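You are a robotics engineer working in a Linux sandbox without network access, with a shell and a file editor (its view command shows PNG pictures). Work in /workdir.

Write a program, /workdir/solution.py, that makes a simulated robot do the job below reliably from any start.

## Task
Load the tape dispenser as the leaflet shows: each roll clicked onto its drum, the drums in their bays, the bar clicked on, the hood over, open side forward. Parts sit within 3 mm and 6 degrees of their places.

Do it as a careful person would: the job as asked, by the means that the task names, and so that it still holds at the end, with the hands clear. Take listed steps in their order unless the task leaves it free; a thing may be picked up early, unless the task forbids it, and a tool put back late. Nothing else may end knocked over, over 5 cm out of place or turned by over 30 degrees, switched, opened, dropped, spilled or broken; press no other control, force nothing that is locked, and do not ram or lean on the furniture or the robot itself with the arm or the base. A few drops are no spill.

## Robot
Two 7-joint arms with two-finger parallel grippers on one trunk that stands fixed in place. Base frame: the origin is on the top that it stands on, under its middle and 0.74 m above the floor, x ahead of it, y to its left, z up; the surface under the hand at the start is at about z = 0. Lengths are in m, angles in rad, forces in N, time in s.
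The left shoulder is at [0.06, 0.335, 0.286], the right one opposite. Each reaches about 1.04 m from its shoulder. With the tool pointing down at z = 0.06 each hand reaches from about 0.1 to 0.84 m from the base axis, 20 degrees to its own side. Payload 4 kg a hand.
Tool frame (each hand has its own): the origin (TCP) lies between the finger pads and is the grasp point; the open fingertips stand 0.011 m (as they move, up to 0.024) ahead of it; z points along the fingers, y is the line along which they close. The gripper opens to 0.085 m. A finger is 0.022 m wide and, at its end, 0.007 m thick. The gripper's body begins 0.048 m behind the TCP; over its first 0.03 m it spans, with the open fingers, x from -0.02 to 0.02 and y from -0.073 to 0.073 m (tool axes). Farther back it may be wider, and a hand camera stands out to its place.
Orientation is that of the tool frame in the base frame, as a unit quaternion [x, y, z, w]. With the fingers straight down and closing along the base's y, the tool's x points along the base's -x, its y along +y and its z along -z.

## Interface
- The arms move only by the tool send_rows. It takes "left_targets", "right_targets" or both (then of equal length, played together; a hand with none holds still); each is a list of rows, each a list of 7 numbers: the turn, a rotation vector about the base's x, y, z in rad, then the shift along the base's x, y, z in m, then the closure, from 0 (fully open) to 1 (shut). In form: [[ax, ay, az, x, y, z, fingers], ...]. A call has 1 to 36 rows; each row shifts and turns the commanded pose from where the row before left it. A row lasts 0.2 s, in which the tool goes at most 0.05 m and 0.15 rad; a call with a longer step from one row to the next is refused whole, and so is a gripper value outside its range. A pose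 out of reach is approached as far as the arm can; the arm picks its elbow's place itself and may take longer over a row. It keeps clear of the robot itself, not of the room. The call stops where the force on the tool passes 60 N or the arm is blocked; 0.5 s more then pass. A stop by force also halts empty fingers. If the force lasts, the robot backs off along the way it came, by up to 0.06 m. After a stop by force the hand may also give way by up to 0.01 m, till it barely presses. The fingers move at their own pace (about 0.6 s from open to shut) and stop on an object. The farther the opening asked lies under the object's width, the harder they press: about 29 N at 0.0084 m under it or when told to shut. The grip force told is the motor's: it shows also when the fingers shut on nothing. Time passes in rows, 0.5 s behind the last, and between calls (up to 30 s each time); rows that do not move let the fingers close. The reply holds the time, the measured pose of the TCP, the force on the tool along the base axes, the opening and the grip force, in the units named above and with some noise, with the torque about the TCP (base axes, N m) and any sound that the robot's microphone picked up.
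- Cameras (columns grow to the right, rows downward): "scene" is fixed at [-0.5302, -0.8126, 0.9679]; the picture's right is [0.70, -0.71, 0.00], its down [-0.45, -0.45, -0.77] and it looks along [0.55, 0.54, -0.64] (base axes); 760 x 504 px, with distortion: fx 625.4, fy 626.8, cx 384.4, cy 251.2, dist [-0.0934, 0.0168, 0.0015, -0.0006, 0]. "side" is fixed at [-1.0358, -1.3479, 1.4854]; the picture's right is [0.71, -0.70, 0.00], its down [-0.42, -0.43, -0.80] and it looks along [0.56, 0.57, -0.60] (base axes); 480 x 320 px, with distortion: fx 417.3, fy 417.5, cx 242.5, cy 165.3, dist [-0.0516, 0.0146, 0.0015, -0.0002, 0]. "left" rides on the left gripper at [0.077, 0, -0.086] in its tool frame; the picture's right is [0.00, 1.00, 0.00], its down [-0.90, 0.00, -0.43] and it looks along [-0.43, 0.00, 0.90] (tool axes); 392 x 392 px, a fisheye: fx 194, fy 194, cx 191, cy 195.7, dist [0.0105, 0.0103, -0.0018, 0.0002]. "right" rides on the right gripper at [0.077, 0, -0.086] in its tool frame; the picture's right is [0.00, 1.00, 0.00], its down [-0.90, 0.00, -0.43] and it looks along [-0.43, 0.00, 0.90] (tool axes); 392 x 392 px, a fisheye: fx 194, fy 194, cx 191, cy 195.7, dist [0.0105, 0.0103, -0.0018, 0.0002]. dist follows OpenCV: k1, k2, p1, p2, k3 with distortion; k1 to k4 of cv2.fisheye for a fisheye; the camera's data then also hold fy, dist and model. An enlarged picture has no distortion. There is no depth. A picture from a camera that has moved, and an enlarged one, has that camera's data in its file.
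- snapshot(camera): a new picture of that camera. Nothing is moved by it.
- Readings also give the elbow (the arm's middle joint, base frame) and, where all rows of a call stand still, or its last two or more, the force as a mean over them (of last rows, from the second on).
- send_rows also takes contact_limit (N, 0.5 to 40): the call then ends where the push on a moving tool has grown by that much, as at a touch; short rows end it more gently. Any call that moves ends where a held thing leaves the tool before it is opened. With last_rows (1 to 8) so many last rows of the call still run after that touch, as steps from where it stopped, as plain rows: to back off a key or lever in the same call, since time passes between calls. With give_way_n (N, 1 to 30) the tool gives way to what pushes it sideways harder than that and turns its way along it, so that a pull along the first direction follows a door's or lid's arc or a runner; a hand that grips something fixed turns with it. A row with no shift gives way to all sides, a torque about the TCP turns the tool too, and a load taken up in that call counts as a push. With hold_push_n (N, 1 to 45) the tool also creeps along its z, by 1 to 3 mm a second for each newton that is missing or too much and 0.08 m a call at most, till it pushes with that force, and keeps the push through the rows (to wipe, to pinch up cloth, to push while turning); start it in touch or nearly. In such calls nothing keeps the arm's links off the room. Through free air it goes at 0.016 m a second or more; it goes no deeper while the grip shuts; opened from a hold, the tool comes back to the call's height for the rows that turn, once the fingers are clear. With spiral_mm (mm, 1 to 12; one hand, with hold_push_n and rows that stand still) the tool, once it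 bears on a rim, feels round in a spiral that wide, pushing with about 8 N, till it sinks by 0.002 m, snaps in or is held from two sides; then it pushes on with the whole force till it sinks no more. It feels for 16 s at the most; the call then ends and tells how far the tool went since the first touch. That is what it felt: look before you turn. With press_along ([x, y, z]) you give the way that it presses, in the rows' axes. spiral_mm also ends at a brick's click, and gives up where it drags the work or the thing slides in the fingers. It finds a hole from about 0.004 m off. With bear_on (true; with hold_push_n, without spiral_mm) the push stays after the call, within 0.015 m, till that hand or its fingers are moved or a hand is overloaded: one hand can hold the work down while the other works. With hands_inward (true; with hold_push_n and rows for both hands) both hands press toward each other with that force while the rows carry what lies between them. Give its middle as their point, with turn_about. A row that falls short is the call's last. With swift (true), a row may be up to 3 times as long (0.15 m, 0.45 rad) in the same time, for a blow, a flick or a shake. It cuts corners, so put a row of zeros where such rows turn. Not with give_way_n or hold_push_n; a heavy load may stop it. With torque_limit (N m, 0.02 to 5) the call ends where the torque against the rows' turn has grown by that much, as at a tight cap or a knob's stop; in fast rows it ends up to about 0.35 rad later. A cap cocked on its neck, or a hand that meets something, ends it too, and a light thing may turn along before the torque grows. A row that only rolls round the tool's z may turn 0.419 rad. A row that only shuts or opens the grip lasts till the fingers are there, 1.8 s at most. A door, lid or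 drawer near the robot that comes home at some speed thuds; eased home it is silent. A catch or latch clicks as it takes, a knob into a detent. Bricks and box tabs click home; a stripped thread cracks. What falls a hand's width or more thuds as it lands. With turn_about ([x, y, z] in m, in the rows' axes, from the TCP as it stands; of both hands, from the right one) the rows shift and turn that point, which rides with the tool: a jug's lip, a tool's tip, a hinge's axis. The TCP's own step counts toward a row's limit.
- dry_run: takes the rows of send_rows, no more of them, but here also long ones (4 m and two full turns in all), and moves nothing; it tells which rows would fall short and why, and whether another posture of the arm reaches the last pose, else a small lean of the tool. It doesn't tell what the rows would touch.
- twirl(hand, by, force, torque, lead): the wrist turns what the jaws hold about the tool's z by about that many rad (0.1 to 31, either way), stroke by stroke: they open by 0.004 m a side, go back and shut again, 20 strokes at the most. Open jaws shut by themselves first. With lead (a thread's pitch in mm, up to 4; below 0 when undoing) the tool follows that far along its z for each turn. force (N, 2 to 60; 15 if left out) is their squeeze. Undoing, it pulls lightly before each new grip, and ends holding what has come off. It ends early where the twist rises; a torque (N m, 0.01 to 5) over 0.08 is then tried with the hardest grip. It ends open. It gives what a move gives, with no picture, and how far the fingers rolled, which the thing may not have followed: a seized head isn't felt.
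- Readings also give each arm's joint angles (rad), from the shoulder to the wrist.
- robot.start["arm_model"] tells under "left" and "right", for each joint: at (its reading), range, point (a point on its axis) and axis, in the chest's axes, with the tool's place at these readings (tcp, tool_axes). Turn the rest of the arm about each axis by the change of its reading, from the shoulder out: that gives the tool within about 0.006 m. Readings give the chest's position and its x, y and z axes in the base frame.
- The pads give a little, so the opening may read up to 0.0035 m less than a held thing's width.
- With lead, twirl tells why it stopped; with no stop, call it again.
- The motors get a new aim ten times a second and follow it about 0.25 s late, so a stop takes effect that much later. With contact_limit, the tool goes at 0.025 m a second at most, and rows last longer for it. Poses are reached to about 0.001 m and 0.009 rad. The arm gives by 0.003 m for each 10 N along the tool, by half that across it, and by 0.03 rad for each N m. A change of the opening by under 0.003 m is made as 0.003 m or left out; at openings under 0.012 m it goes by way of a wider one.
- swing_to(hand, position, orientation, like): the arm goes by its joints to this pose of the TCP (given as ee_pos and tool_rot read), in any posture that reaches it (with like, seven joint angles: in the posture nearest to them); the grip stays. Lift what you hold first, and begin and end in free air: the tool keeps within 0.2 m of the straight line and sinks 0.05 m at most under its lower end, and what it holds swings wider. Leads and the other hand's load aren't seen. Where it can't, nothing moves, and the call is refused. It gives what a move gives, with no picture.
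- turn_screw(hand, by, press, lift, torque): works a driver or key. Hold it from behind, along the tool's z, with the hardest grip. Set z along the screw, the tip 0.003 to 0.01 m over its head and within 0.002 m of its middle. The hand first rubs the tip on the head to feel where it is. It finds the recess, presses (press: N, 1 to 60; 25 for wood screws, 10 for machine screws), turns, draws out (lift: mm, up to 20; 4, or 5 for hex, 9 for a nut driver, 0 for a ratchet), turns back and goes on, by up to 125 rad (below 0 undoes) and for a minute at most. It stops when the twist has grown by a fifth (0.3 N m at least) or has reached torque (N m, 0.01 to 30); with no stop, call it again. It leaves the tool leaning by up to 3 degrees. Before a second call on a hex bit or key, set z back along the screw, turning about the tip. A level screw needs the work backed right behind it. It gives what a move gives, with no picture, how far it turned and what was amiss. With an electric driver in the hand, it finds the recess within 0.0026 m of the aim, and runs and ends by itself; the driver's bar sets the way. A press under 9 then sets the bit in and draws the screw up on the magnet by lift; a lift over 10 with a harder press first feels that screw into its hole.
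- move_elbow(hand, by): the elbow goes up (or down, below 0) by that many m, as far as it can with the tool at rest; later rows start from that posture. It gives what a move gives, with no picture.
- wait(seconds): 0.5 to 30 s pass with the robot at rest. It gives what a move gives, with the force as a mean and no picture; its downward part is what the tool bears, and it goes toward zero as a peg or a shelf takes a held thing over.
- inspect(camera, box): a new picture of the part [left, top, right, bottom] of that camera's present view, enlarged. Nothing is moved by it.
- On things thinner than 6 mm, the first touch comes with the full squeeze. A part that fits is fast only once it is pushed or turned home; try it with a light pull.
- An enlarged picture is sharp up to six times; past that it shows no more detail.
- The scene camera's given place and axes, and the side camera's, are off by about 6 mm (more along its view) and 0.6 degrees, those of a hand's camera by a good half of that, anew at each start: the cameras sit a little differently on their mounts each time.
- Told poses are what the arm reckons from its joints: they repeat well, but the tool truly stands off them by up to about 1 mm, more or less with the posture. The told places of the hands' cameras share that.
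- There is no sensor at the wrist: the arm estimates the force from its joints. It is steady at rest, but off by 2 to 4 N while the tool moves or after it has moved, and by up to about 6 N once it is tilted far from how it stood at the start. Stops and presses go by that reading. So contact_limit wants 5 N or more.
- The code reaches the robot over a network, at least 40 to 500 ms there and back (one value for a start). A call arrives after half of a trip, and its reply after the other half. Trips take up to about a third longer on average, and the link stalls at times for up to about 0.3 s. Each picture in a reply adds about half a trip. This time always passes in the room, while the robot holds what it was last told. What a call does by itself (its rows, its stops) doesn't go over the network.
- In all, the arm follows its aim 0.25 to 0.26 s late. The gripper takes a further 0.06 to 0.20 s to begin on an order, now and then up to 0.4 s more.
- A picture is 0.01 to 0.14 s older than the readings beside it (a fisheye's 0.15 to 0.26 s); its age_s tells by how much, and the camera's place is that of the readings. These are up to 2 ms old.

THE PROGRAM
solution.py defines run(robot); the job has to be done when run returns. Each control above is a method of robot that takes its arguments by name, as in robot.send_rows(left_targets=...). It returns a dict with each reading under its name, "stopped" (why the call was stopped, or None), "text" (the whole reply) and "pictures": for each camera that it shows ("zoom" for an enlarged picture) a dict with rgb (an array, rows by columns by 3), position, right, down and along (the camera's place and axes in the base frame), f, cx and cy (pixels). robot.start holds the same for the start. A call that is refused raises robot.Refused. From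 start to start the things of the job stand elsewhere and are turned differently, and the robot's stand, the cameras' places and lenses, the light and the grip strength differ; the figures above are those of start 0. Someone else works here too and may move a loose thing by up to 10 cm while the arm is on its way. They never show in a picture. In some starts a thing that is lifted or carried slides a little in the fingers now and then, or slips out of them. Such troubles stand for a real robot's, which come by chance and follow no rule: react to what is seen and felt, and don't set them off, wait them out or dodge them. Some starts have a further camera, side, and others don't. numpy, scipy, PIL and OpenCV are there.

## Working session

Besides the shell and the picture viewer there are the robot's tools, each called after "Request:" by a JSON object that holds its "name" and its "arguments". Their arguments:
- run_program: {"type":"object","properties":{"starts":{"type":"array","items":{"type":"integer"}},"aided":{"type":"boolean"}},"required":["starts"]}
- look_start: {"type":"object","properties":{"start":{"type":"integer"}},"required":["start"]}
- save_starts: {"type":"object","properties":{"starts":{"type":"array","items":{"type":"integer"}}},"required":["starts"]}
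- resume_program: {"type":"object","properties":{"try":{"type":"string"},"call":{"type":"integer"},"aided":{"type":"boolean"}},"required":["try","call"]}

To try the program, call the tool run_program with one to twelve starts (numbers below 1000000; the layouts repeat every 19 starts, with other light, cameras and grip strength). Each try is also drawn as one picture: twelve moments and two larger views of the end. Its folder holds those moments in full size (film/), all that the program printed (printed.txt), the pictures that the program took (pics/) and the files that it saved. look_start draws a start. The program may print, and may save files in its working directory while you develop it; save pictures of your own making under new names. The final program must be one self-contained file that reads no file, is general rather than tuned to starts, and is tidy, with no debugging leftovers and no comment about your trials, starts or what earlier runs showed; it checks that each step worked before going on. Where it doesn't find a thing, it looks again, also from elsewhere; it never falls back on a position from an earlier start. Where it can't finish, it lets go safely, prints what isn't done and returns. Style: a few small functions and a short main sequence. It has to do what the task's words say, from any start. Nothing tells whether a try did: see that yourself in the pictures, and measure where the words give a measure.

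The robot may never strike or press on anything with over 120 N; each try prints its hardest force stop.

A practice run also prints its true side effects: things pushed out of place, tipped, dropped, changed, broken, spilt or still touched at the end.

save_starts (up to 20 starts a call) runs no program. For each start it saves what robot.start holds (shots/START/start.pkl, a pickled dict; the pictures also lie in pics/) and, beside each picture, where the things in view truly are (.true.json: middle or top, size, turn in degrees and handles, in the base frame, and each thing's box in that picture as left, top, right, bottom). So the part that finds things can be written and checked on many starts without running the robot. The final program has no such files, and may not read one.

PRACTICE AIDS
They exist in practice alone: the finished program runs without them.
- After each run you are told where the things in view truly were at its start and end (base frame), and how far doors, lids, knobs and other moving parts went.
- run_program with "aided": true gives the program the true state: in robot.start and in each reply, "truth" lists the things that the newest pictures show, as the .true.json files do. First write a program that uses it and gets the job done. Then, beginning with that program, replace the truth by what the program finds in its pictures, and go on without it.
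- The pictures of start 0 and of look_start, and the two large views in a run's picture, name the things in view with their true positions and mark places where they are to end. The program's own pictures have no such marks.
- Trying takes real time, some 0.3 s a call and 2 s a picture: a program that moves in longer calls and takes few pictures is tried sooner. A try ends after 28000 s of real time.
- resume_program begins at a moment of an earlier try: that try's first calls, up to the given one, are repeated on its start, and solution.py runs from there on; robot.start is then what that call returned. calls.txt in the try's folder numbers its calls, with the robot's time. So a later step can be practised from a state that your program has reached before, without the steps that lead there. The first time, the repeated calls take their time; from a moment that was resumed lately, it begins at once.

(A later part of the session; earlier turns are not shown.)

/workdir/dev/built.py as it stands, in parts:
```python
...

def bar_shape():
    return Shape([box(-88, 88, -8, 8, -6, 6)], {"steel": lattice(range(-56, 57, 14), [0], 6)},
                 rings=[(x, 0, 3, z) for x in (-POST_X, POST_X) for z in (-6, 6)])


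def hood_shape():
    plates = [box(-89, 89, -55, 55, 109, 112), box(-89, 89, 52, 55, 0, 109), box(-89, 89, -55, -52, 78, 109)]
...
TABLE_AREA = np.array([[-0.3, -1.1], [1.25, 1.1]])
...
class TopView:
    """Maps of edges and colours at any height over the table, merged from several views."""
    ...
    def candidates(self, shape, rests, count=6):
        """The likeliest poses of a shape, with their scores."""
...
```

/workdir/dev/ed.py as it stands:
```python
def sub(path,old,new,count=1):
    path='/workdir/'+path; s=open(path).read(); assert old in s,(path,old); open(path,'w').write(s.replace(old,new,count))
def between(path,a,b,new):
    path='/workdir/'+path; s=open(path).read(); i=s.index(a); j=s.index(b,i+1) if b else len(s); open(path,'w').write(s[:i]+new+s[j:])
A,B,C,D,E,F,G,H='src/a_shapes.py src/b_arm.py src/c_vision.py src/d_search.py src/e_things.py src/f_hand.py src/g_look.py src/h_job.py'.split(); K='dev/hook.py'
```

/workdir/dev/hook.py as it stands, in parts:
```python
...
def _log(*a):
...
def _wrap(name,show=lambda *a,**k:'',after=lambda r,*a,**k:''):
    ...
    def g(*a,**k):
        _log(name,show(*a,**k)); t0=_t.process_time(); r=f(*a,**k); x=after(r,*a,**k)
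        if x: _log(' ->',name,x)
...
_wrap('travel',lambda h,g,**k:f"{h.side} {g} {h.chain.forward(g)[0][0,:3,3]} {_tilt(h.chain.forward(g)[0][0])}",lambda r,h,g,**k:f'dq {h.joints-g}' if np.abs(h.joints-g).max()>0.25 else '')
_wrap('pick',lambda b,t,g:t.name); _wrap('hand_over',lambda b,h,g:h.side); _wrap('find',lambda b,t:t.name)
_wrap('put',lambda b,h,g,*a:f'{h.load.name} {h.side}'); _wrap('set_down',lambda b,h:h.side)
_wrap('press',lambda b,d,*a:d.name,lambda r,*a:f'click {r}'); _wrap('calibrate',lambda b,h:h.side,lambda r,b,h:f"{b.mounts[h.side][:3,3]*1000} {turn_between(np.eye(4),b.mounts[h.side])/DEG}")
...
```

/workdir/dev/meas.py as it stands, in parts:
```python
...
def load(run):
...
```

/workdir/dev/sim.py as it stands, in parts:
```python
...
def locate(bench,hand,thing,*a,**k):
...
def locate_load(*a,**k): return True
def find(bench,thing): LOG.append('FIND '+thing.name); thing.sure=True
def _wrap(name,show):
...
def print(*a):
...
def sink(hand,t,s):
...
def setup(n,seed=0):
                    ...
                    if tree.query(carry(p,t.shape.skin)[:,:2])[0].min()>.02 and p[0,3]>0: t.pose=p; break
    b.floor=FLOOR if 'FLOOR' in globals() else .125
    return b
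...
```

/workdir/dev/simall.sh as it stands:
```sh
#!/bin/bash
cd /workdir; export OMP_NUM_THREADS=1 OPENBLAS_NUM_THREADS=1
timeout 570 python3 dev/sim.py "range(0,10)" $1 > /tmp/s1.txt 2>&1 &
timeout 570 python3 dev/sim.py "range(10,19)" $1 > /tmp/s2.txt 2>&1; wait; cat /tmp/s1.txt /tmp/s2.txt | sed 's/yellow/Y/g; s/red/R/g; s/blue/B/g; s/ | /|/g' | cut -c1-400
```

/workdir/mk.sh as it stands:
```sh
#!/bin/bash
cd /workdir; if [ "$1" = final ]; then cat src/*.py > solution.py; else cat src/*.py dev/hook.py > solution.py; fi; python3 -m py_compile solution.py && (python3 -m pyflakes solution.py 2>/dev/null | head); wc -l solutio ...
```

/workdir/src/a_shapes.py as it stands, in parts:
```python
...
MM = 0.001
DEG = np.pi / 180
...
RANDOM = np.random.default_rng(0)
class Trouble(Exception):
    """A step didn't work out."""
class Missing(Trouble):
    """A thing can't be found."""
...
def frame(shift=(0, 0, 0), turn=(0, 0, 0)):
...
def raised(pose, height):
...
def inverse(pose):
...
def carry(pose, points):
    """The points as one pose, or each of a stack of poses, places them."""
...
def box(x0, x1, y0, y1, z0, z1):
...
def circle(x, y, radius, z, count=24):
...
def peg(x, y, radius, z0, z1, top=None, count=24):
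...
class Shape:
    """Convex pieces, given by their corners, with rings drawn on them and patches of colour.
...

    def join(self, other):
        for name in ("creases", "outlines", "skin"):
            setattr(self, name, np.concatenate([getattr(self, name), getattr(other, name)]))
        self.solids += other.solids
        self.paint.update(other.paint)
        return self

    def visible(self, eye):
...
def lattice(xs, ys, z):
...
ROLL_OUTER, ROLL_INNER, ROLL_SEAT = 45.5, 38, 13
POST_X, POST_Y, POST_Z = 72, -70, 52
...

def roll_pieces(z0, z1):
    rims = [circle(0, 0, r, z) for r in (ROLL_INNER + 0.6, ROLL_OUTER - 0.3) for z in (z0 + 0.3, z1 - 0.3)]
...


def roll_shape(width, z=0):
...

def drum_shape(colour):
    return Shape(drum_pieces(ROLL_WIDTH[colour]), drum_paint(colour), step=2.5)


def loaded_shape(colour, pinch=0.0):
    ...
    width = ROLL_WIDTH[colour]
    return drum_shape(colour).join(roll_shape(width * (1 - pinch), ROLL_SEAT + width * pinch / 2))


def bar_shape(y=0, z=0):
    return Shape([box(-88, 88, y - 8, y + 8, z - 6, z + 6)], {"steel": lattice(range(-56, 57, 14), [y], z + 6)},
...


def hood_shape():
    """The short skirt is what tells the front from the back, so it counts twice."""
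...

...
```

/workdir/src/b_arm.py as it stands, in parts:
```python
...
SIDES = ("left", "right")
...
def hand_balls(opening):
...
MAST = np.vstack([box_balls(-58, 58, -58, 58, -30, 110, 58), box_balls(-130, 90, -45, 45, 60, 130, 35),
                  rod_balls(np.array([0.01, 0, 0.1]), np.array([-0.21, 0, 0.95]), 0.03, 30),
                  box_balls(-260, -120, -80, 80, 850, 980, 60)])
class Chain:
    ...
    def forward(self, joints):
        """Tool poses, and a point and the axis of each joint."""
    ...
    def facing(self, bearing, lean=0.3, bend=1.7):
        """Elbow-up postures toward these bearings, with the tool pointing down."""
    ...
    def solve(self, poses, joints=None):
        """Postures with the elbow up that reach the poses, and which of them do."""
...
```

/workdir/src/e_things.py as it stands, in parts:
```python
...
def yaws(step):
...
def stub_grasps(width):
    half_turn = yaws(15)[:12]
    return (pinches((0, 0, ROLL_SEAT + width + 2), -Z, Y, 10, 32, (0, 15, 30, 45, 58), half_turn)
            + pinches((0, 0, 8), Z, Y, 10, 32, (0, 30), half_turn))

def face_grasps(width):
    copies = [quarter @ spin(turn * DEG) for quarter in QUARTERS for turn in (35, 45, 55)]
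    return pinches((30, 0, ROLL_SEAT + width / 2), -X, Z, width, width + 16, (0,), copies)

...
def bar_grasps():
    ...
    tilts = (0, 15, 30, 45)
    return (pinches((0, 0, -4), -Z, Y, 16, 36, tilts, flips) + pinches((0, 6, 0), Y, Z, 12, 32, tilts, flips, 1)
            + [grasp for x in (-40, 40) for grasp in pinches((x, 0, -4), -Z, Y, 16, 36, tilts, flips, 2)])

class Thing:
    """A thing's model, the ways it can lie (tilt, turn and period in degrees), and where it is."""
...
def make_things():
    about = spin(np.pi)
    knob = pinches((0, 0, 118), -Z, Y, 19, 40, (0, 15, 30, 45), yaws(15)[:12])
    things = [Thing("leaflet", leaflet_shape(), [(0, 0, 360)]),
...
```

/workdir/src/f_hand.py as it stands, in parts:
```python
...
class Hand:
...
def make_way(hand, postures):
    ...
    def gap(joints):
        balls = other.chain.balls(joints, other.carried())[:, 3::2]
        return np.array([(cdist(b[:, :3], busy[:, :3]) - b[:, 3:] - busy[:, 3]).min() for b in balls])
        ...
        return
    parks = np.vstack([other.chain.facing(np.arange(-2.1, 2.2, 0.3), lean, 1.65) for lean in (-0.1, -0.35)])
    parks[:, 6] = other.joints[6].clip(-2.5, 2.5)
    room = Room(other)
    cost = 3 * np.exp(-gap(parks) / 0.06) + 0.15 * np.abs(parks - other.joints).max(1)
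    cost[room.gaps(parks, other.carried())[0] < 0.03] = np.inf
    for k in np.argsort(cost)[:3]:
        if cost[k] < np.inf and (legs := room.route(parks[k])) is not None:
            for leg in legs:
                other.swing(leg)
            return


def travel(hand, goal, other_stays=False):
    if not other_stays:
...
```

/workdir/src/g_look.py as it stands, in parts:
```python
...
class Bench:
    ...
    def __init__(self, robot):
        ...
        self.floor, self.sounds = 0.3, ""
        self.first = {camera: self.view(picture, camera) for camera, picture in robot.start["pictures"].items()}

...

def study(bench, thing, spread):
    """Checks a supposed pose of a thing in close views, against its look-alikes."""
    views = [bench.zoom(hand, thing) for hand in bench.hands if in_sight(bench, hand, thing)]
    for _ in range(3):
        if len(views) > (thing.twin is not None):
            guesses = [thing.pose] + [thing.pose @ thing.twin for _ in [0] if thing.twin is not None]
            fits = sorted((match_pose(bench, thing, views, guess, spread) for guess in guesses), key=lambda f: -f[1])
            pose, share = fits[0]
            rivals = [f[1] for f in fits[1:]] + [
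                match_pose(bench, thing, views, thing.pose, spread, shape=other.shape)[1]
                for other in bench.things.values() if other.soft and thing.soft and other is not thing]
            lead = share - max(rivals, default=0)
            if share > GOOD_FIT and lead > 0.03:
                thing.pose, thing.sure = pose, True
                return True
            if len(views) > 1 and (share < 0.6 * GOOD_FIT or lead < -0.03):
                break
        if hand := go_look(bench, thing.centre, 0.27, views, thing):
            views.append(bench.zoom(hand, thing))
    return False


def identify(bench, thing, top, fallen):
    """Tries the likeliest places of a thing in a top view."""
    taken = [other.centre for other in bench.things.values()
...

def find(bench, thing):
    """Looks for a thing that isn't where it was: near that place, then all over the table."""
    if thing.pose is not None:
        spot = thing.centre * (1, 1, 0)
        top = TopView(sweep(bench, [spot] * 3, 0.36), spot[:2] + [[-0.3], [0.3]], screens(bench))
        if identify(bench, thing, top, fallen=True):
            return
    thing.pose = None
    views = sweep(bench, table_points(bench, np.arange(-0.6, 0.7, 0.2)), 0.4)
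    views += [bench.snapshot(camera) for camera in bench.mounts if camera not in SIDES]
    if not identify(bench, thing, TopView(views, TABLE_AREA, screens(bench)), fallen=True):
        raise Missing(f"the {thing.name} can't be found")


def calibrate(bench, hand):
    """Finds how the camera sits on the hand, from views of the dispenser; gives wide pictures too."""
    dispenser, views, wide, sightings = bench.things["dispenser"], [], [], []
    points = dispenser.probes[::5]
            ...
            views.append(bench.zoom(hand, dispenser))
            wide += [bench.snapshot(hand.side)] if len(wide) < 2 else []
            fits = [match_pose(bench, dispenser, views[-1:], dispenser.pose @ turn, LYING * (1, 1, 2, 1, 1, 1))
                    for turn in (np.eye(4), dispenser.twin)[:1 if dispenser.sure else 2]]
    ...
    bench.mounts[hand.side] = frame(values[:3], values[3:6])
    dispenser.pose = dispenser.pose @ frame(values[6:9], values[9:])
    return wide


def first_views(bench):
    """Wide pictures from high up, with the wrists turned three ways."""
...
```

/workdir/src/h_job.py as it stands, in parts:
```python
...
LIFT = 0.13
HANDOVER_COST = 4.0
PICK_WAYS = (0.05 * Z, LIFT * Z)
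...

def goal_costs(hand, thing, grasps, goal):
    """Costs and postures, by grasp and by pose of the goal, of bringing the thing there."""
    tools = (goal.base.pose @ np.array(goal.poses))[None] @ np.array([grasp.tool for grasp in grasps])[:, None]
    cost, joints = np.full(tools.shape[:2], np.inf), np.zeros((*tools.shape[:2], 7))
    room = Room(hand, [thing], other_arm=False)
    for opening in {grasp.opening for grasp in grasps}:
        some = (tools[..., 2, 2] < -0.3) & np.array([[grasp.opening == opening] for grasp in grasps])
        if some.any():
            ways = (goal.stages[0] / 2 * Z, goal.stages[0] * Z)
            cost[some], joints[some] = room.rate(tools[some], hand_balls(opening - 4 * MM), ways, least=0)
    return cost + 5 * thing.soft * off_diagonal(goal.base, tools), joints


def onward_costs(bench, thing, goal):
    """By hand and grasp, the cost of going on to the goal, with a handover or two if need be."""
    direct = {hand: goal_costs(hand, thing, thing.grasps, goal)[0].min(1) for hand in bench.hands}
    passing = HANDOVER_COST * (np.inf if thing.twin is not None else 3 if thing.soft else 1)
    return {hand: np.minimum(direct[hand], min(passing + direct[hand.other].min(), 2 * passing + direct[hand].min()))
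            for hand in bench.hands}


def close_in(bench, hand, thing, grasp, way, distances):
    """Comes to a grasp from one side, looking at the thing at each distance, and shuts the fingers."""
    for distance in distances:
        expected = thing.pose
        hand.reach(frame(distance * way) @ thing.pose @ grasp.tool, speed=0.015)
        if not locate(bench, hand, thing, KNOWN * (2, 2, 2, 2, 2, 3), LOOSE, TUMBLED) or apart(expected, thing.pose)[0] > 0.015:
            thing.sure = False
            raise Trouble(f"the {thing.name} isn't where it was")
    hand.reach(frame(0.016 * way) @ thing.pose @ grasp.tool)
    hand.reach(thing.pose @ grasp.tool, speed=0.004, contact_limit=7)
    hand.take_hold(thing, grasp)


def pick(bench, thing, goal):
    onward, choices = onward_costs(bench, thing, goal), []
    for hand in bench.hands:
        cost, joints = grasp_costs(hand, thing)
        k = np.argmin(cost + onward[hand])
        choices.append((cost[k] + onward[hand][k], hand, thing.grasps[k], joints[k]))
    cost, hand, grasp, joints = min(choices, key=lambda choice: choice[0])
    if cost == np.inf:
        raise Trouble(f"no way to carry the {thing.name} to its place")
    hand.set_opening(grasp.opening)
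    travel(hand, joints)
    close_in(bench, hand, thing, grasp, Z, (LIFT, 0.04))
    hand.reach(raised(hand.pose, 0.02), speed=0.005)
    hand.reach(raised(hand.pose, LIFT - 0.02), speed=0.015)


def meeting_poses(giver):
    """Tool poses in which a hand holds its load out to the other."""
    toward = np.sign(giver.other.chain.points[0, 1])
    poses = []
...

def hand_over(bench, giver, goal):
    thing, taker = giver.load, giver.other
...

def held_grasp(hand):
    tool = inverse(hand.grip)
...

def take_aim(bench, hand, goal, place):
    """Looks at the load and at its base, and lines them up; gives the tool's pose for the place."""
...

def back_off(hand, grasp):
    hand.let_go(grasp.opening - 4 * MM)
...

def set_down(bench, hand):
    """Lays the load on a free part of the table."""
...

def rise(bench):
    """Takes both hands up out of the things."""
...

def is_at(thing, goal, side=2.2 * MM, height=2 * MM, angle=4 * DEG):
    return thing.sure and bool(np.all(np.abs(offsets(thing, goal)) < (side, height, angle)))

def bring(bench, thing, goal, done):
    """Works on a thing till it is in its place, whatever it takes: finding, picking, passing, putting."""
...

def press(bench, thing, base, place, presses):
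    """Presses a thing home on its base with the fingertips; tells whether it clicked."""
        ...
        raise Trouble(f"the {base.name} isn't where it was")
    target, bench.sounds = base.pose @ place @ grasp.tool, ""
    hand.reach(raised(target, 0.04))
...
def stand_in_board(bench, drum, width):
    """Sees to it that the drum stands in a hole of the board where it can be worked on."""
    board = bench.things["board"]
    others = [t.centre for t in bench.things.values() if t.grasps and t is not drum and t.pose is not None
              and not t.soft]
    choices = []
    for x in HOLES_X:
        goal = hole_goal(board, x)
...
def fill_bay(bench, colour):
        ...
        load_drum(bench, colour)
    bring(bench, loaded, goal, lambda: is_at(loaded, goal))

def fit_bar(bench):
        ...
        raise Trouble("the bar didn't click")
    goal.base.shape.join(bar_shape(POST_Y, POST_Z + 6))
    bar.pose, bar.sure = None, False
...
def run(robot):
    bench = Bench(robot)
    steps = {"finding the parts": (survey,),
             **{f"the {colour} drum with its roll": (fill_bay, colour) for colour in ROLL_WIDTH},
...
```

```bash
cd /workdir; python3 - <<'E'
exec(open('/workdir/dev/ed.py').read())
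# shapes: join with a pose
sub(A,'''    def join(self, other):
        for name in ("creases", "outlines", "skin"):
            setattr(self, name, np.concatenate([getattr(self, name), getattr(other, name)]))
        self.solids += other.solids
        self.paint.update(other.paint)
        return self
''','''    def join(self, other, pose):
        """Takes in another shape that sits on this one."""
        def moved(edges):
            return edges @ pose[:3, :3].T + np.outer((1, 0, 0, 0), pose[:3, 3])

        self.creases = np.concatenate([self.creases, moved(other.creases)])
        self.outlines = np.concatenate([self.outlines, moved(other.outlines)])
        self.skin = np.vstack([self.skin, carry(pose, other.skin)])
        self.solids += [planes @ inverse(pose) for planes in other.solids]
        self.paint.update({colour: carry(pose, points) for colour, points in other.paint.items()})
        return self
''')
between(A,'def roll_pieces','def drum_shape','''def roll_shape(width):
    rims = [circle(0, 0, r, z) for r in (ROLL_INNER + 0.6, ROLL_OUTER - 0.3) for z in (0.3, width - 0.3)]
    pieces = [np.vstack([rim[[k - 1, k]] for rim in rims]) for k in range(24)]
    return Shape(pieces, {"cream": circle(0, 0, 41.7, width)}, rings=[(0, 0, ROLL_INNER, z) for z in (0, width)],
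                 drawn=[peg(0, 0, ROLL_OUTER, 0, width, count=64)])


''')
sub(A,"join(roll_shape(width * (1 - pinch), ROLL_SEAT + width * pinch / 2))","join(roll_shape(width * (1 - pinch)), frame((ROLL_SEAT + width * pinch / 2) * MM * Z))")
between(A,'def bar_shape','def hood_shape','''def bar_shape():
    return Shape([box(-88, 88, -8, 8, -6, 6)], {"steel": lattice(range(-56, 57, 14), [0], 6)},
                 rings=[(x, 0, 3, z) for x in (-POST_X, POST_X) for z in (-6, 6)])


''')
# grasps
sub(E,"-Z, Y, 10, 32, (0, 15, 30, 45, 58), half_turn)","-Z, Y, 10, 28, (0, 15, 30, 45, 58), half_turn)")
sub(E,"Z, Y, 10, 32, (0, 30), half_turn)","Z, Y, 10, 28, (0, 30), half_turn)")
sub(E,"width, width + 16, (0,), copies)","width, width + 14, (0,), copies)")
sub(E,"-Z, Y, 19, 40, (0, 15, 30, 45)","-Z, Y, 19, 36, (0, 15, 30, 45)")
between(E,"    return (pinches((0, 0, -4), -Z, Y, 16, 36","class Thing",'''    flat = [pinches((x, 0, -3), -Z, Y, 16, 29, tilts, flips, abs(x) / 20) for x in (0, -25, 25, -45, 45)]
    on_edge = [pinches((x, 5, 0), Y, Z, 12, 29, tilts, flips, 1) for x in (-50, 50)]
    return sum(flat + on_edge, [])


''')
# parking
sub(F,"parks = np.vstack([other.chain.facing(np.arange(-2.1, 2.2, 0.3), lean, 1.65) for lean in (-0.1, -0.35)])",
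      "parks = np.vstack([other.chain.facing(np.arange(-2.1, 2.2, 0.3), lean, 1.65) for lean in (-0.1, -0.35, -0.55)])")
sub(F,"balls = other.chain.balls(joints, other.carried())[:, 3::2]","balls = other.chain.balls(joints, other.carried())[:, ::2]")
sub(F,"    cost[room.gaps(parks, other.carried())[0] < 0.03] = np.inf\n","    cost += 0.5 * (parks[:, 0] - 0.9).clip(0) + strain(parks)\n    cost[room.gaps(parks, other.carried())[0] < 0.03] = np.inf\n")
# looking
between(G,"def study(bench","def identify",'''def study(bench, thing, spread):
    """Checks a supposed pose of a thing in close views, against its look-alikes."""
    views = [bench.zoom(hand, thing) for hand in bench.hands if in_sight(bench, hand, thing)]
    turns = [np.eye(4)] if thing.twin is None else [np.eye(4), thing.twin]
    for _ in range(6):
        if len(views) >= len(turns):
            fits = sorted((match_pose(bench, thing, views, thing.pose @ turn, spread) for turn in turns),
                          key=lambda f: -f[1])
            pose, share = fits[0]
            rivals = [f[1] for f in fits[1:]] + [
                match_pose(bench, thing, views, thing.pose, spread, shape=other.shape)[1]
                for other in bench.things.values() if other.soft and thing.soft and other is not thing]
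            lead = share - max(rivals, default=0)
            if share > GOOD_FIT and lead > 0.1 / len(views):
                thing.pose, thing.sure = pose, True
                return True
            if len(views) > 1 and (share < GOOD_FIT * min(1, 0.3 * len(views)) or lead < -0.03):
                break
        if hand := go_look(bench, thing.centre, 0.27, views, thing):
            views.append(bench.zoom(hand, thing))
    return False


''')
between(G,"def find(bench","def calibrate",'''def find(bench, thing):
    """Looks for a thing that isn't where it was: at that place, near it, then all over the table."""
    if thing.pose is not None:
        if thing.centre[2] < 0.1 and study(bench, thing, LOOSE):
            return
        spot, thing.pose = thing.centre * (1, 1, 0), None
        top = TopView(sweep(bench, [spot] * 3, 0.36), spot[:2] + [[-0.3], [0.3]], screens(bench))
        if identify(bench, thing, top, fallen=True):
            return
    views = sweep(bench, table_points(bench, np.arange(-0.6, 0.7, 0.2)), 0.4)
    views += [bench.snapshot(camera) for camera in bench.mounts if camera not in SIDES]
    if not identify(bench, thing, TopView(views, TABLE_AREA, screens(bench)), fallen=True):
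        raise Missing(f"the {thing.name} can't be found")


''')
sub(G,'''def calibrate(bench, hand):
    """Finds how the camera sits on the hand, from views of the dispenser; gives wide pictures too."""
    dispenser, views, wide, sightings = bench.things["dispenser"], [], [], []''','''def calibrate(bench, hand):
    """Finds how the camera sits on the hand, from views of the dispenser; takes wide pictures too."""
    dispenser, views, sightings = bench.things["dispenser"], [], []''')
sub(G,"            wide += [bench.snapshot(hand.side)] if len(wide) < 2 else []\n","            if len(views) < 3:\n                bench.wide_views.append(bench.snapshot(hand.side))\n")
sub(G,"    dispenser.pose = dispenser.pose @ frame(values[6:9], values[9:])\n    return wide\n","    dispenser.pose = dispenser.pose @ frame(values[6:9], values[9:])\n")
sub(G,'''self.first = {camera: self.view(picture, camera) for camera, picture in robot.start["pictures"].items()}''','''self.wide_views = [self.view(picture, camera) for camera, picture in robot.start["pictures"].items()]''')
between(G,"def first_views",None,'''def look_round(bench):
    """Takes wide pictures from high up, with the wrists turned three ways."""
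    for hand in bench.hands:
        hand.move(raised(hand.pose, max(0.35 - hand.pose[2, 3], 0.01)))
    for hand in bench.hands:
        out = (hand.pose[:3, 3] - hand.chain.points[0])[:2]
        joints = hand.chain.facing(np.arctan2(out[1], out[0]).clip(-1.2, 1.2), 0.12, 1.3)[0]
        for roll in np.array([2.1, 0, -2.1]) * (1 if hand.joints[6] > 0 else -1):
            joints[6] = roll
            travel(hand, joints)
            bench.wide_views.append(bench.snapshot(hand.side))


def get_bearings(bench):
    """Finds the leaflet and the dispenser, and calibrates both hand cameras."""
    look_round(bench)
    top = TopView(bench.wide_views, TABLE_AREA, [])
    views = [view for view in bench.wide_views if view.camera in SIDES]
    for thing in (bench.things["leaflet"], bench.things["dispenser"]):
        fits = [match_pose(bench, thing, views, pose, LYING) for _, pose in top.candidates(thing.shape, thing.rests)]
        if not fits:
            raise Missing(f"the {thing.name} can't be found")
        thing.pose, thing.sure = max(fits, key=lambda f: f[1])[0], False
    bench.floor = 0.155
    for hand in bench.hands:
        calibrate(bench, hand)


def survey(bench):
    """Finds the things on the table that aren't known yet."""
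    things, carton = bench.things, bench.things["carton"]
    bench.wide_views += sweep(bench, table_points(bench, (-0.55, -0.4, 0.5)), 0.4)
    top = TopView(bench.wide_views, TABLE_AREA, screens(bench))
    for score, pose in top.candidates(carton.shape, carton.rests)[:1]:
        carton.pose = pose if score > 0.15 else None
    loose = [t for t in things.values() if t.pose is None and t is not carton and not t.pinched]
    for thing in [t for t in loose if not identify(bench, t, top, fallen=False)]:
        find(bench, thing)
    bench.floor = 0.145


''')
# job
between(H,"def goal_costs","def close_in",'''def goal_costs(hand, thing, grasps, goal):
    """Costs and postures, by grasp and by pose of the goal, of bringing the thing there."""
    tools = (goal.base.pose @ np.array(goal.poses))[None] @ np.array([grasp.tool for grasp in grasps])[:, None]
    cost, joints = np.full(tools.shape[:2], np.inf), np.zeros((*tools.shape[:2], 7))
    room, ways = Room(hand, [thing], other_arm=False), (goal.stages[0] / 2 * Z, goal.stages[0] * Z)
    least = -4 * MM if len(grasps) == 1 else -1 * MM
    for opening in {grasp.opening for grasp in grasps}:
        some = (tools[..., 2, 2] < -0.3) & np.array([[grasp.opening == opening] for grasp in grasps])
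        if some.any():
            cost[some], joints[some] = room.rate(tools[some], hand_balls(opening - 4 * MM), ways, least)
    return cost + 5 * thing.soft * off_diagonal(goal.base, tools), joints


def direct_costs(bench, thing, goal):
    return {hand: goal_costs(hand, thing, thing.grasps, goal)[0].min(1) for hand in bench.hands}


def detour_cost(hand, direct):
    """The cost of going on to the goal with a new grasp, of the other hand or of the same."""
    return min(REGRASP_COST + direct[hand.other].min(), 2 * REGRASP_COST + direct[hand].min())


def onward_costs(bench, thing, goal):
    """By hand and grasp, the cost of going on to the goal, if there is one."""
    if goal is None:
        return dict.fromkeys(bench.hands, 0)
    direct = direct_costs(bench, thing, goal)
    return {hand: np.minimum(direct[hand], detour_cost(hand, direct)) for hand in bench.hands}


def best_pick(bench, thing, onward):
    """The cheapest way to take the thing: its cost, the hand, the grasp and the posture over it."""
    choices = []
    for hand in bench.hands:
        cost, joints = grasp_costs(hand, thing)
        cost += onward[hand]
        choices.append((cost.min(), hand, thing.grasps[cost.argmin()], joints[cost.argmin()]))
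    return min(choices, key=lambda choice: choice[0])


def cost_if(bench, moved, pose, thing, goal):
    """What it would cost to take a thing to its goal, if it or another lay somewhere else."""
    real, moved.pose = moved.pose, pose
    cost = best_pick(bench, thing, onward_costs(bench, thing, goal))[0]
    moved.pose = real
    return cost


''')
sub(H,"HANDOVER_COST = 4.0","REGRASP_COST = 5.0")
between(H,"def pick(bench","def meeting_poses",'''def pick(bench, thing, goal):
    """Takes a thing up; or, if it is hemmed in, the part that is in the way."""
    cost, hand, grasp, joints = best_pick(bench, thing, onward_costs(bench, thing, goal))
    if cost == np.inf:
        for other in bench.things.values():
            if goal and other.grasps and other.sure and other not in (thing, goal.base):
                if cost_if(bench, other, None, thing, goal) < np.inf:
                    return pick(bench, other, None)
        thing.sure = False
        raise Trouble(f"no way to carry the {thing.name} to its place")
    hand.set_opening(grasp.opening)
    travel(hand, joints)
    close_in(bench, hand, thing, grasp, Z, (LIFT, 0.04))
    bench.sounds = ""
    hand.reach(raised(hand.pose, 0.02), speed=0.005)
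    hand.reach(raised(hand.pose, LIFT - 0.02), speed=0.015)


''')
between(H,"def hand_over","def held_grasp",'''def meeting_posture(giver, onward):
    """The posture in which a hand's load is best taken over by the other hand."""
    tools, plans = meeting_poses(giver), []
    room = Room(giver, other_arm=False)
    cost, joints = room.rate(tools, giver.carried(), (-0.07 * Z,), least=0.03, in_tool=True, upright=0.1)
    for k in np.argsort(cost + RANDOM.uniform(0, 0.7, len(cost))):
        if cost[k] == np.inf or len(plans) > 24 and min(plan[0] for plan in plans) < np.inf:
            break
        posture = giver.chain.solve(tools[k:k + 1], joints[k])[0]
        body = giver.chain.balls(posture, hand_balls(giver.opening))[0]
        taking = receiving_costs(giver.other, giver.load, tools[k] @ giver.grip, body)[0]
        plans.append((cost[k] + (taking + onward).min(), posture[0]))
    total, posture = min(plans, key=lambda plan: plan[0], default=(np.inf, None))
    if total == np.inf:
        raise Trouble(f"no way to pass the {giver.load.name} from hand to hand")
    return posture


def hand_over(bench, giver, goal):
    thing, taker = giver.load, giver.other
    onward = onward_costs(bench, thing, goal)[taker]
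    posture = meeting_posture(giver, onward)
    travel(giver, posture)
    locate_load(bench, giver)
    cost, joints = receiving_costs(taker, thing, thing.pose, giver.body())
    k = np.argmin(cost + onward)
    grasp, meeting = thing.grasps[k], giver.pose
    try:
        if cost[k] + onward[k] == np.inf:
            raise Trouble(f"the {thing.name} is held out badly")
        taker.set_opening(grasp.opening)
        if not follow(taker, joints[k]):
            travel(taker, joints[k])
            if not follow(giver, posture):
                raise Trouble("the hands can't meet")
        close_in(bench, taker, thing, grasp, -(thing.pose @ grasp.tool)[:3, 2], (0.09, 0.035))
    except Trouble:
        giver.shunned.append(meeting)
        if np.linalg.norm(taker.pose[:3, 3] - thing.centre) < 0.1:
            taker.move(taker.pose @ frame(-0.07 * Z), speed=0.012)
        raise
    giver.let_go(giver.width + 0.02)
    giver.reach(giver.pose @ frame(-0.07 * Z), speed=0.012)


''')
between(H,"def take_aim","def back_off",'''def take_aim(bench, hand, goal, place, first):
    """Looks at the load and at its base, and lines them up; gives the tool's pose for the place."""
    if not locate_load(bench, hand) and first:
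        raise Trouble(f"the {hand.load.name} can't be made out in the hand")
    if not locate(bench, hand, goal.base, KNOWN, LYING) and first:
        goal.base.sure = False
        raise Trouble(f"the {goal.base.name} isn't where it was")
    target = goal.base.pose @ place @ inverse(hand.grip)
    for _ in range(3):
        off = carry(target @ hand.grip, hand.load.probes) - carry(hand.load.pose, hand.load.probes)
        if np.abs(off[:, :2]).max() > 0.45 * MM:
            hand.move(raised(target, -off[:, 2].mean()), speed=0.005)
    return target


def lower(bench, hand, goal, place):
    """Lowers the load stage by stage. Where it catches on an edge, it is tried a little to the side."""
    stages, nudges = [*goal.stages[1:], 0], list(NUDGES)
    hand.reach(raised(goal.base.pose @ place @ inverse(hand.grip), goal.stages[0]))
    while stages:
        target = take_aim(bench, hand, goal, frame(nudges[0]) @ place, len(stages) == len(goal.stages))
        height = hand.pose[2, 3]
        if sink(hand, raised(target, stages[0]), goal.slack):
            stages.pop(0)
            continue
        hand.move(raised(hand.pose, min(height - hand.pose[2, 3], 0.014)), speed=0.005)
        nudges.pop(0)
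        if not nudges:
            hand.shunned.append(hand.pose)
            raise Trouble(f"the {hand.load.name} catches on something")


''')
between(H,"def set_down","def rise",'''def free_places(bench, thing):
    """Some poses on the table, in the leaflet's frame, and how much room the thing has in each."""
    spots = lattice(np.arange(-0.5, 0.51, 0.04), np.arange(-0.5, -0.17, 0.04), 0)
    places = np.array([frame(spot) @ turn @ rest for spot in spots for turn in yaws(45) for rest, _ in thing.rests[:1]])
    taken = [carry(t.pose, t.shape.skin) for t in bench.things.values() if t.pose is not None and t is not thing]
    taken += [hand.chain.column[:, :3] for hand in bench.hands] + [MAST[:1, :3]]
    outlines = carry(bench.things["leaflet"].pose @ places, thing.probes[::3])
    room = cKDTree(np.vstack(taken)[:, :2]).query(outlines[..., :2], distance_upper_bound=0.1)[0].min(1).clip(0, 0.1)
    best = np.argsort(-room * RANDOM.uniform(0.3, 1, len(room)))[:300]
    return places[best], room[best]


def set_down(bench, hand, goal=None):
    """Lays the load on a free part of the table, from where it can be taken on to the goal.

    Tells whether there is such a place.
    """
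    thing, grasp, leaflet = hand.load, held_grasp(hand), bench.things["leaflet"]
    places, room = free_places(bench, thing)
    cost, joints = (values[0] for values in goal_costs(hand, thing, [grasp], Goal(leaflet, places, (LIFT,), 0)))
    cost += 8 * np.exp(-room / 0.03)
    tried = [k for k in np.argsort(cost + RANDOM.uniform(0, 2, len(cost)))[:16] if cost[k] < np.inf]
    if not tried:
        return False
    k = min(tried, key=lambda k: cost[k] + 2 * (cost_if(bench, thing, leaflet.pose @ places[k], thing, goal)))
    travel(hand, joints[k])
    locate_load(bench, hand)
    target = leaflet.pose @ places[k] @ inverse(hand.grip)
    hand.reach(raised(target, 0.06))
    sink(hand, raised(target, -4 * MM), 7 * MM)
    back_off(hand, grasp)
    thing.sure = locate(bench, hand, thing, LYING, TUMBLED)
    return True


''')
between(H,"def bring","def press",'''def pass_on(bench, hand, goal, stuck):
    """Puts the load in its place, or takes it anew where that is the better way."""
    thing = hand.load
    cost = goal_costs(hand, thing, [held_grasp(hand)], goal)[0].min()
    if cost < detour_cost(hand, direct_costs(bench, thing, goal)) + 1 and not stuck:
        put(bench, hand, goal)
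    elif "drum" in thing.name or not set_down(bench, hand, goal):
        hand_over(bench, hand, goal)


def bring(bench, thing, goal, done):
    """Works on a thing till it is in its place, whatever it takes: finding, picking, passing, putting."""
    setbacks = 0
    for _ in range(24):
        holder = next((hand for hand in bench.hands if hand.load), None)
        try:
            if holder and holder.load is not thing:
                set_down(bench, holder)
            elif not goal.base.sure:
                find(bench, goal.base)
            elif holder:
                pass_on(bench, holder, goal, setbacks % 4 == 3)
            elif not thing.sure:
                find(bench, thing)
            elif not done():
                pick(bench, thing, goal)
            else:
                return
            setbacks += setbacks % 4 == 3
        except Missing:
            raise
        except Trouble as trouble:
            print(f"{trouble}; trying again")
            setbacks += 1
            rise(bench)
    raise Trouble(f"the {thing.name} wouldn't go into its place")


''')
sub(H,'target, bench.sounds = base.pose @ place @ grasp.tool, ""','target = base.pose @ place @ grasp.tool')
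sub(H,'''    board = bench.things["board"]
    others''','''    board = bench.things["board"]
    for thing in (board, drum):
        if not thing.sure:
            find(bench, thing)
    others''')
sub(H,"bring(bench, loaded, goal, lambda: is_at(loaded, goal))","bring(bench, loaded, goal, lambda: is_at(loaded, goal))")
sub(H,"def is_at(thing, goal, side=2.2 * MM, height=2 * MM, angle=4 * DEG):","def is_at(thing, goal, side=3 * MM, height=2.8 * MM, angle=5 * DEG):")
sub(H,"goal.base.shape.join(bar_shape(POST_Y, POST_Z + 6))","goal.base.shape.join(bar.shape, seat)")
sub(H,'''steps = {"finding the parts": (survey,),''','''steps = {"finding the dispenser": (get_bearings,), "finding the parts": (survey,),''')
between(F,"def travel",None,'''def follow(hand, goal):
    """Takes an arm to a posture while the other stays; tells whether there was a way."""
    legs = Room(hand).route(goal)
    for leg in [] if legs is None else legs:
        hand.swing(leg)
    return legs is not None


def travel(hand, goal):
    make_way(hand, np.linspace(hand.joints, goal, 5)[1:])
    try:
        if not follow(hand, goal):
            raise Trouble(f"no free way for the {hand.side} arm")
    except Trouble:
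        hand.shunned.append(hand.chain.forward(goal)[0][0])
        raise


''')
between(F,"    room = Room(other)\n","def follow",'''    cost = 3 * np.exp(-gap(parks) / 0.06) + 0.15 * np.abs(parks - other.joints).max(1)
    cost += 0.5 * (parks[:, 0] - 0.9).clip(0) + strain(parks)
    cost[Room(other).gaps(parks, other.carried())[0] < 0.03] = np.inf
    for k in np.argsort(cost)[:3]:
        if cost[k] == np.inf or follow(other, parks[k]):
            return


''')
sub(K,"_wrap('pick',lambda b,t,g:t.name)","_wrap('follow',lambda h,g:h.side,lambda r,*a:'' if r else 'NO WAY'); _wrap('pick',lambda b,t,g:t.name)")
sub(K,"_wrap('set_down',lambda b,h:h.side)","_wrap('set_down',lambda b,h,*a:h.side)")
sub(K,"        _log(name,show(*a,**k)); t0","        if name!='follow': _log(name,show(*a,**k))\n        t0")
sub('dev/sim.py',"else .125","else .145")
E
./mk.sh; sed -i 's/timeout 570/timeout 1500/' dev/simall.sh; dev/simall.sh
```

```text
1886 solution.py
Still running in the background as job /tmp/bash_jobs.1000/422cef081be1 (pid 4292).
```

```bash
cd /workdir; ls; cat /tmp/bash_jobs.1000/422cef081be1/rc; cat /tmp/s1.txt /tmp/s2.txt | cut -c1-220 | head -80; wc -l src/*
```

```text
__pycache__
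dev
mk.sh
mont.py
pics
runs
shots
solution.py
src
start0
truth.py
view
0 OK 38s | 12 L15 v15 pl0 | +yellow L0 > R80 v5 | 24 R0 v0 pl0 | +red L0 > R45 v5 | 36 L0 v0 pl0 | +blue L0 > R80 v5 | bar R30 v30 pr0 | hood R0 v0
1 OK 39s | 12 R0 v0 pl0 | +yellow L0 > R80 v5 | red R0 v0 | 24 R0 v0 pr0 | +red R0 > L80 v5 | blue L0 v0 | 36 L0 v0 pl0 | +blue L0 > R46 v5 | bar R30 v30 pr0 | hood R0 v0
2 OK 50s | yellow L0 v0 | 12 L0 v0 pl0 | +yellow L0 > R80 v5 | red L0 v0 | 24 L15 v15 pl0 | +red L0 > R80 v5 | 36 L0 v0 pl0 | +blue L0 > R80 v5 | bar R15 v15 pr0 | hood R0 v0
3 OK 43s | 12 R0 v0 pr0 | +yellow R0 > L80 v5 | 24 L0 v0 pl0 | +red L0 > R80 v5 | blue R0 v0 | 36 R30 v30 pl0 | +blue L0 > R80 v5 | bar R30 v30 pl0 | hood R0 v0
4 OK 48s | 12 L15 v15 pl0 | +yellow L0 > R80 v5 | red L0 v0 | 24 L30 v30 pl0 | +red L0 > R80 v5 | 36 L0 v0 pl0 | +blue L0 > R80 v5 | bar R15 v15 pr0 | hood R0 v0
5 OK 42s | 12 R0 v0 pr0 | +yellow R0 > L80 v5 | red L0 v0 | 24 L0 v0 pl0 | +red R0 > L80 v5 | 36 R30 v30 pr0 | +blue R0 > L80 v5 | bar R15 v15 pl0 | hood R0 v0
6 OK 64s | 12 R0 v0 pr0 | +yellow R0 > L80 v5 | red L15 v15 | 24 L0 v0 pl0 | +red R0 > L82 v5 | 36 R30 v30 pr0 | +blue R0 > L80 v5 | bar R15 v15 pl15 | hood R0 v0
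7 OK 46s | 12 L45 v45 pl45 | +yellow L45 > R63 v5 | red R15 v15 | 24 L0 v0 pr15 | +red R15 > L95 v5 | blue L15 v15 | 36 R0 v0 pr15 | +blue R15 > L65 v5 | bar R15 v15 pl0 | hood R0 v0
8 OK 47s | 12 R0 v0 pr0 | +yellow L0 > R80 v5 | 24 L0 v0 pl0 | +red L0 > R80 v5 | 36 R30 v30 pr0 | +blue R0 > L80 v5 | bar R0 v0 pl0 | hood R0 v0
9 OK 63s | 12 L15 v15 pl0 | +yellow L0 > R80 v5 | red L0 v0 | 24 L30 v30 pl0 | +red L0 > R80 v5 | blue L15 v15 | 36 L15 v15 pl0 | +blue L0 > R80 v5 | bar L0 v0 pl0 | hood L0 v0
10 OK 51s | 12 L30 v30 pl0 | +yellow L0 > R80 v5 | 24 R15 v15 pl0 | +red L0 > R80 v5 | 36 L0 v0 pl0 | +blue L0 > R80 v5 | bar R0 v0 pl0 | hood R0 v0
11 OK 56s | 12 L0 v0 pl0 | +yellow L0 > R80 !!no free way for the right arm > L35 v5 | 24 L15 v15 pl0 | +red L0 > R80 v15 | 36 L0 v0 pl0 | +blue L0 > R46 v5 | bar R15 v15 pr0 | hood L0 v0
12 OK 74s | 12 L30 v30 pl0 | +yellow L0 > R80 v5 | red L15 v15 | 24 L30 v30 pl0 | +red L0 > R45 v5 | 36 L0 v0 pl0 | +blue L0 > R46 v5 | bar L15 v15 pr0 | hood R0 v0
13 OK 44s | 12 L30 v30 pl0 | +yellow L0 > R80 v5 | red L0 v0 | 24 L30 v30 pl0 | +red L0 > R80 v5 | 36 L0 v0 pl0 | +blue L0 > R80 v5 | bar R30 v30 pl0 | hood R0 v0
14 OK 60s | 12 L30 v30 pl0 | +yellow L0 > R80 v5 | 24 R0 v0 pl0 | +red L0 > R80 v5 | blue R0 v0 | 36 L0 v0 pl0 | +blue L0 > R80 v5 | bar R15 v15 pr0 | hood R0 v0
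15 FAIL stuck 185s | yellow L0 v0 | 12 L0 v0 pl0 | +yellow L0 > R92 v5 | 24 L15 v15 pl0 | +red L0 > R83 v15 | 36 R0 v0 pl0 | +blue L0 > R92 v5 | bar | hood R0 down !!no free way for the right arm down down down down v0 |
16 OK 48s | 12 R0 v0 pr0 | +yellow R0 > L46 v5 | 24 L0 v0 pl0 | +red R0 > L80 v5 | blue L0 v0 | 36 R0 v0 pr0 | +blue R0 > L80 v5 | bar R15 v15 pr0 | hood R0 v0
17 OK 57s | yellow L15 v15 | 12 L30 v30 pl0 | +yellow L0 > R80 v5 | 24 R15 v15 pl0 | +red L0 > R80 v5 | 36 R0 v0 pl0 | +blue L0 > R46 v5 | bar L0 v0 pr0 | hood L0 v0
  286 src/a_shapes.py
  110 src/b_arm.py
  151 src/c_vision.py
   96 src/d_search.py
   98 src/e_things.py
  262 src/f_hand.py
  322 src/g_look.py
  476 src/h_job.py
 1801 totalcat: /tmp/bash_jobs.1000/422cef081be1/rc: No such file or directory
```

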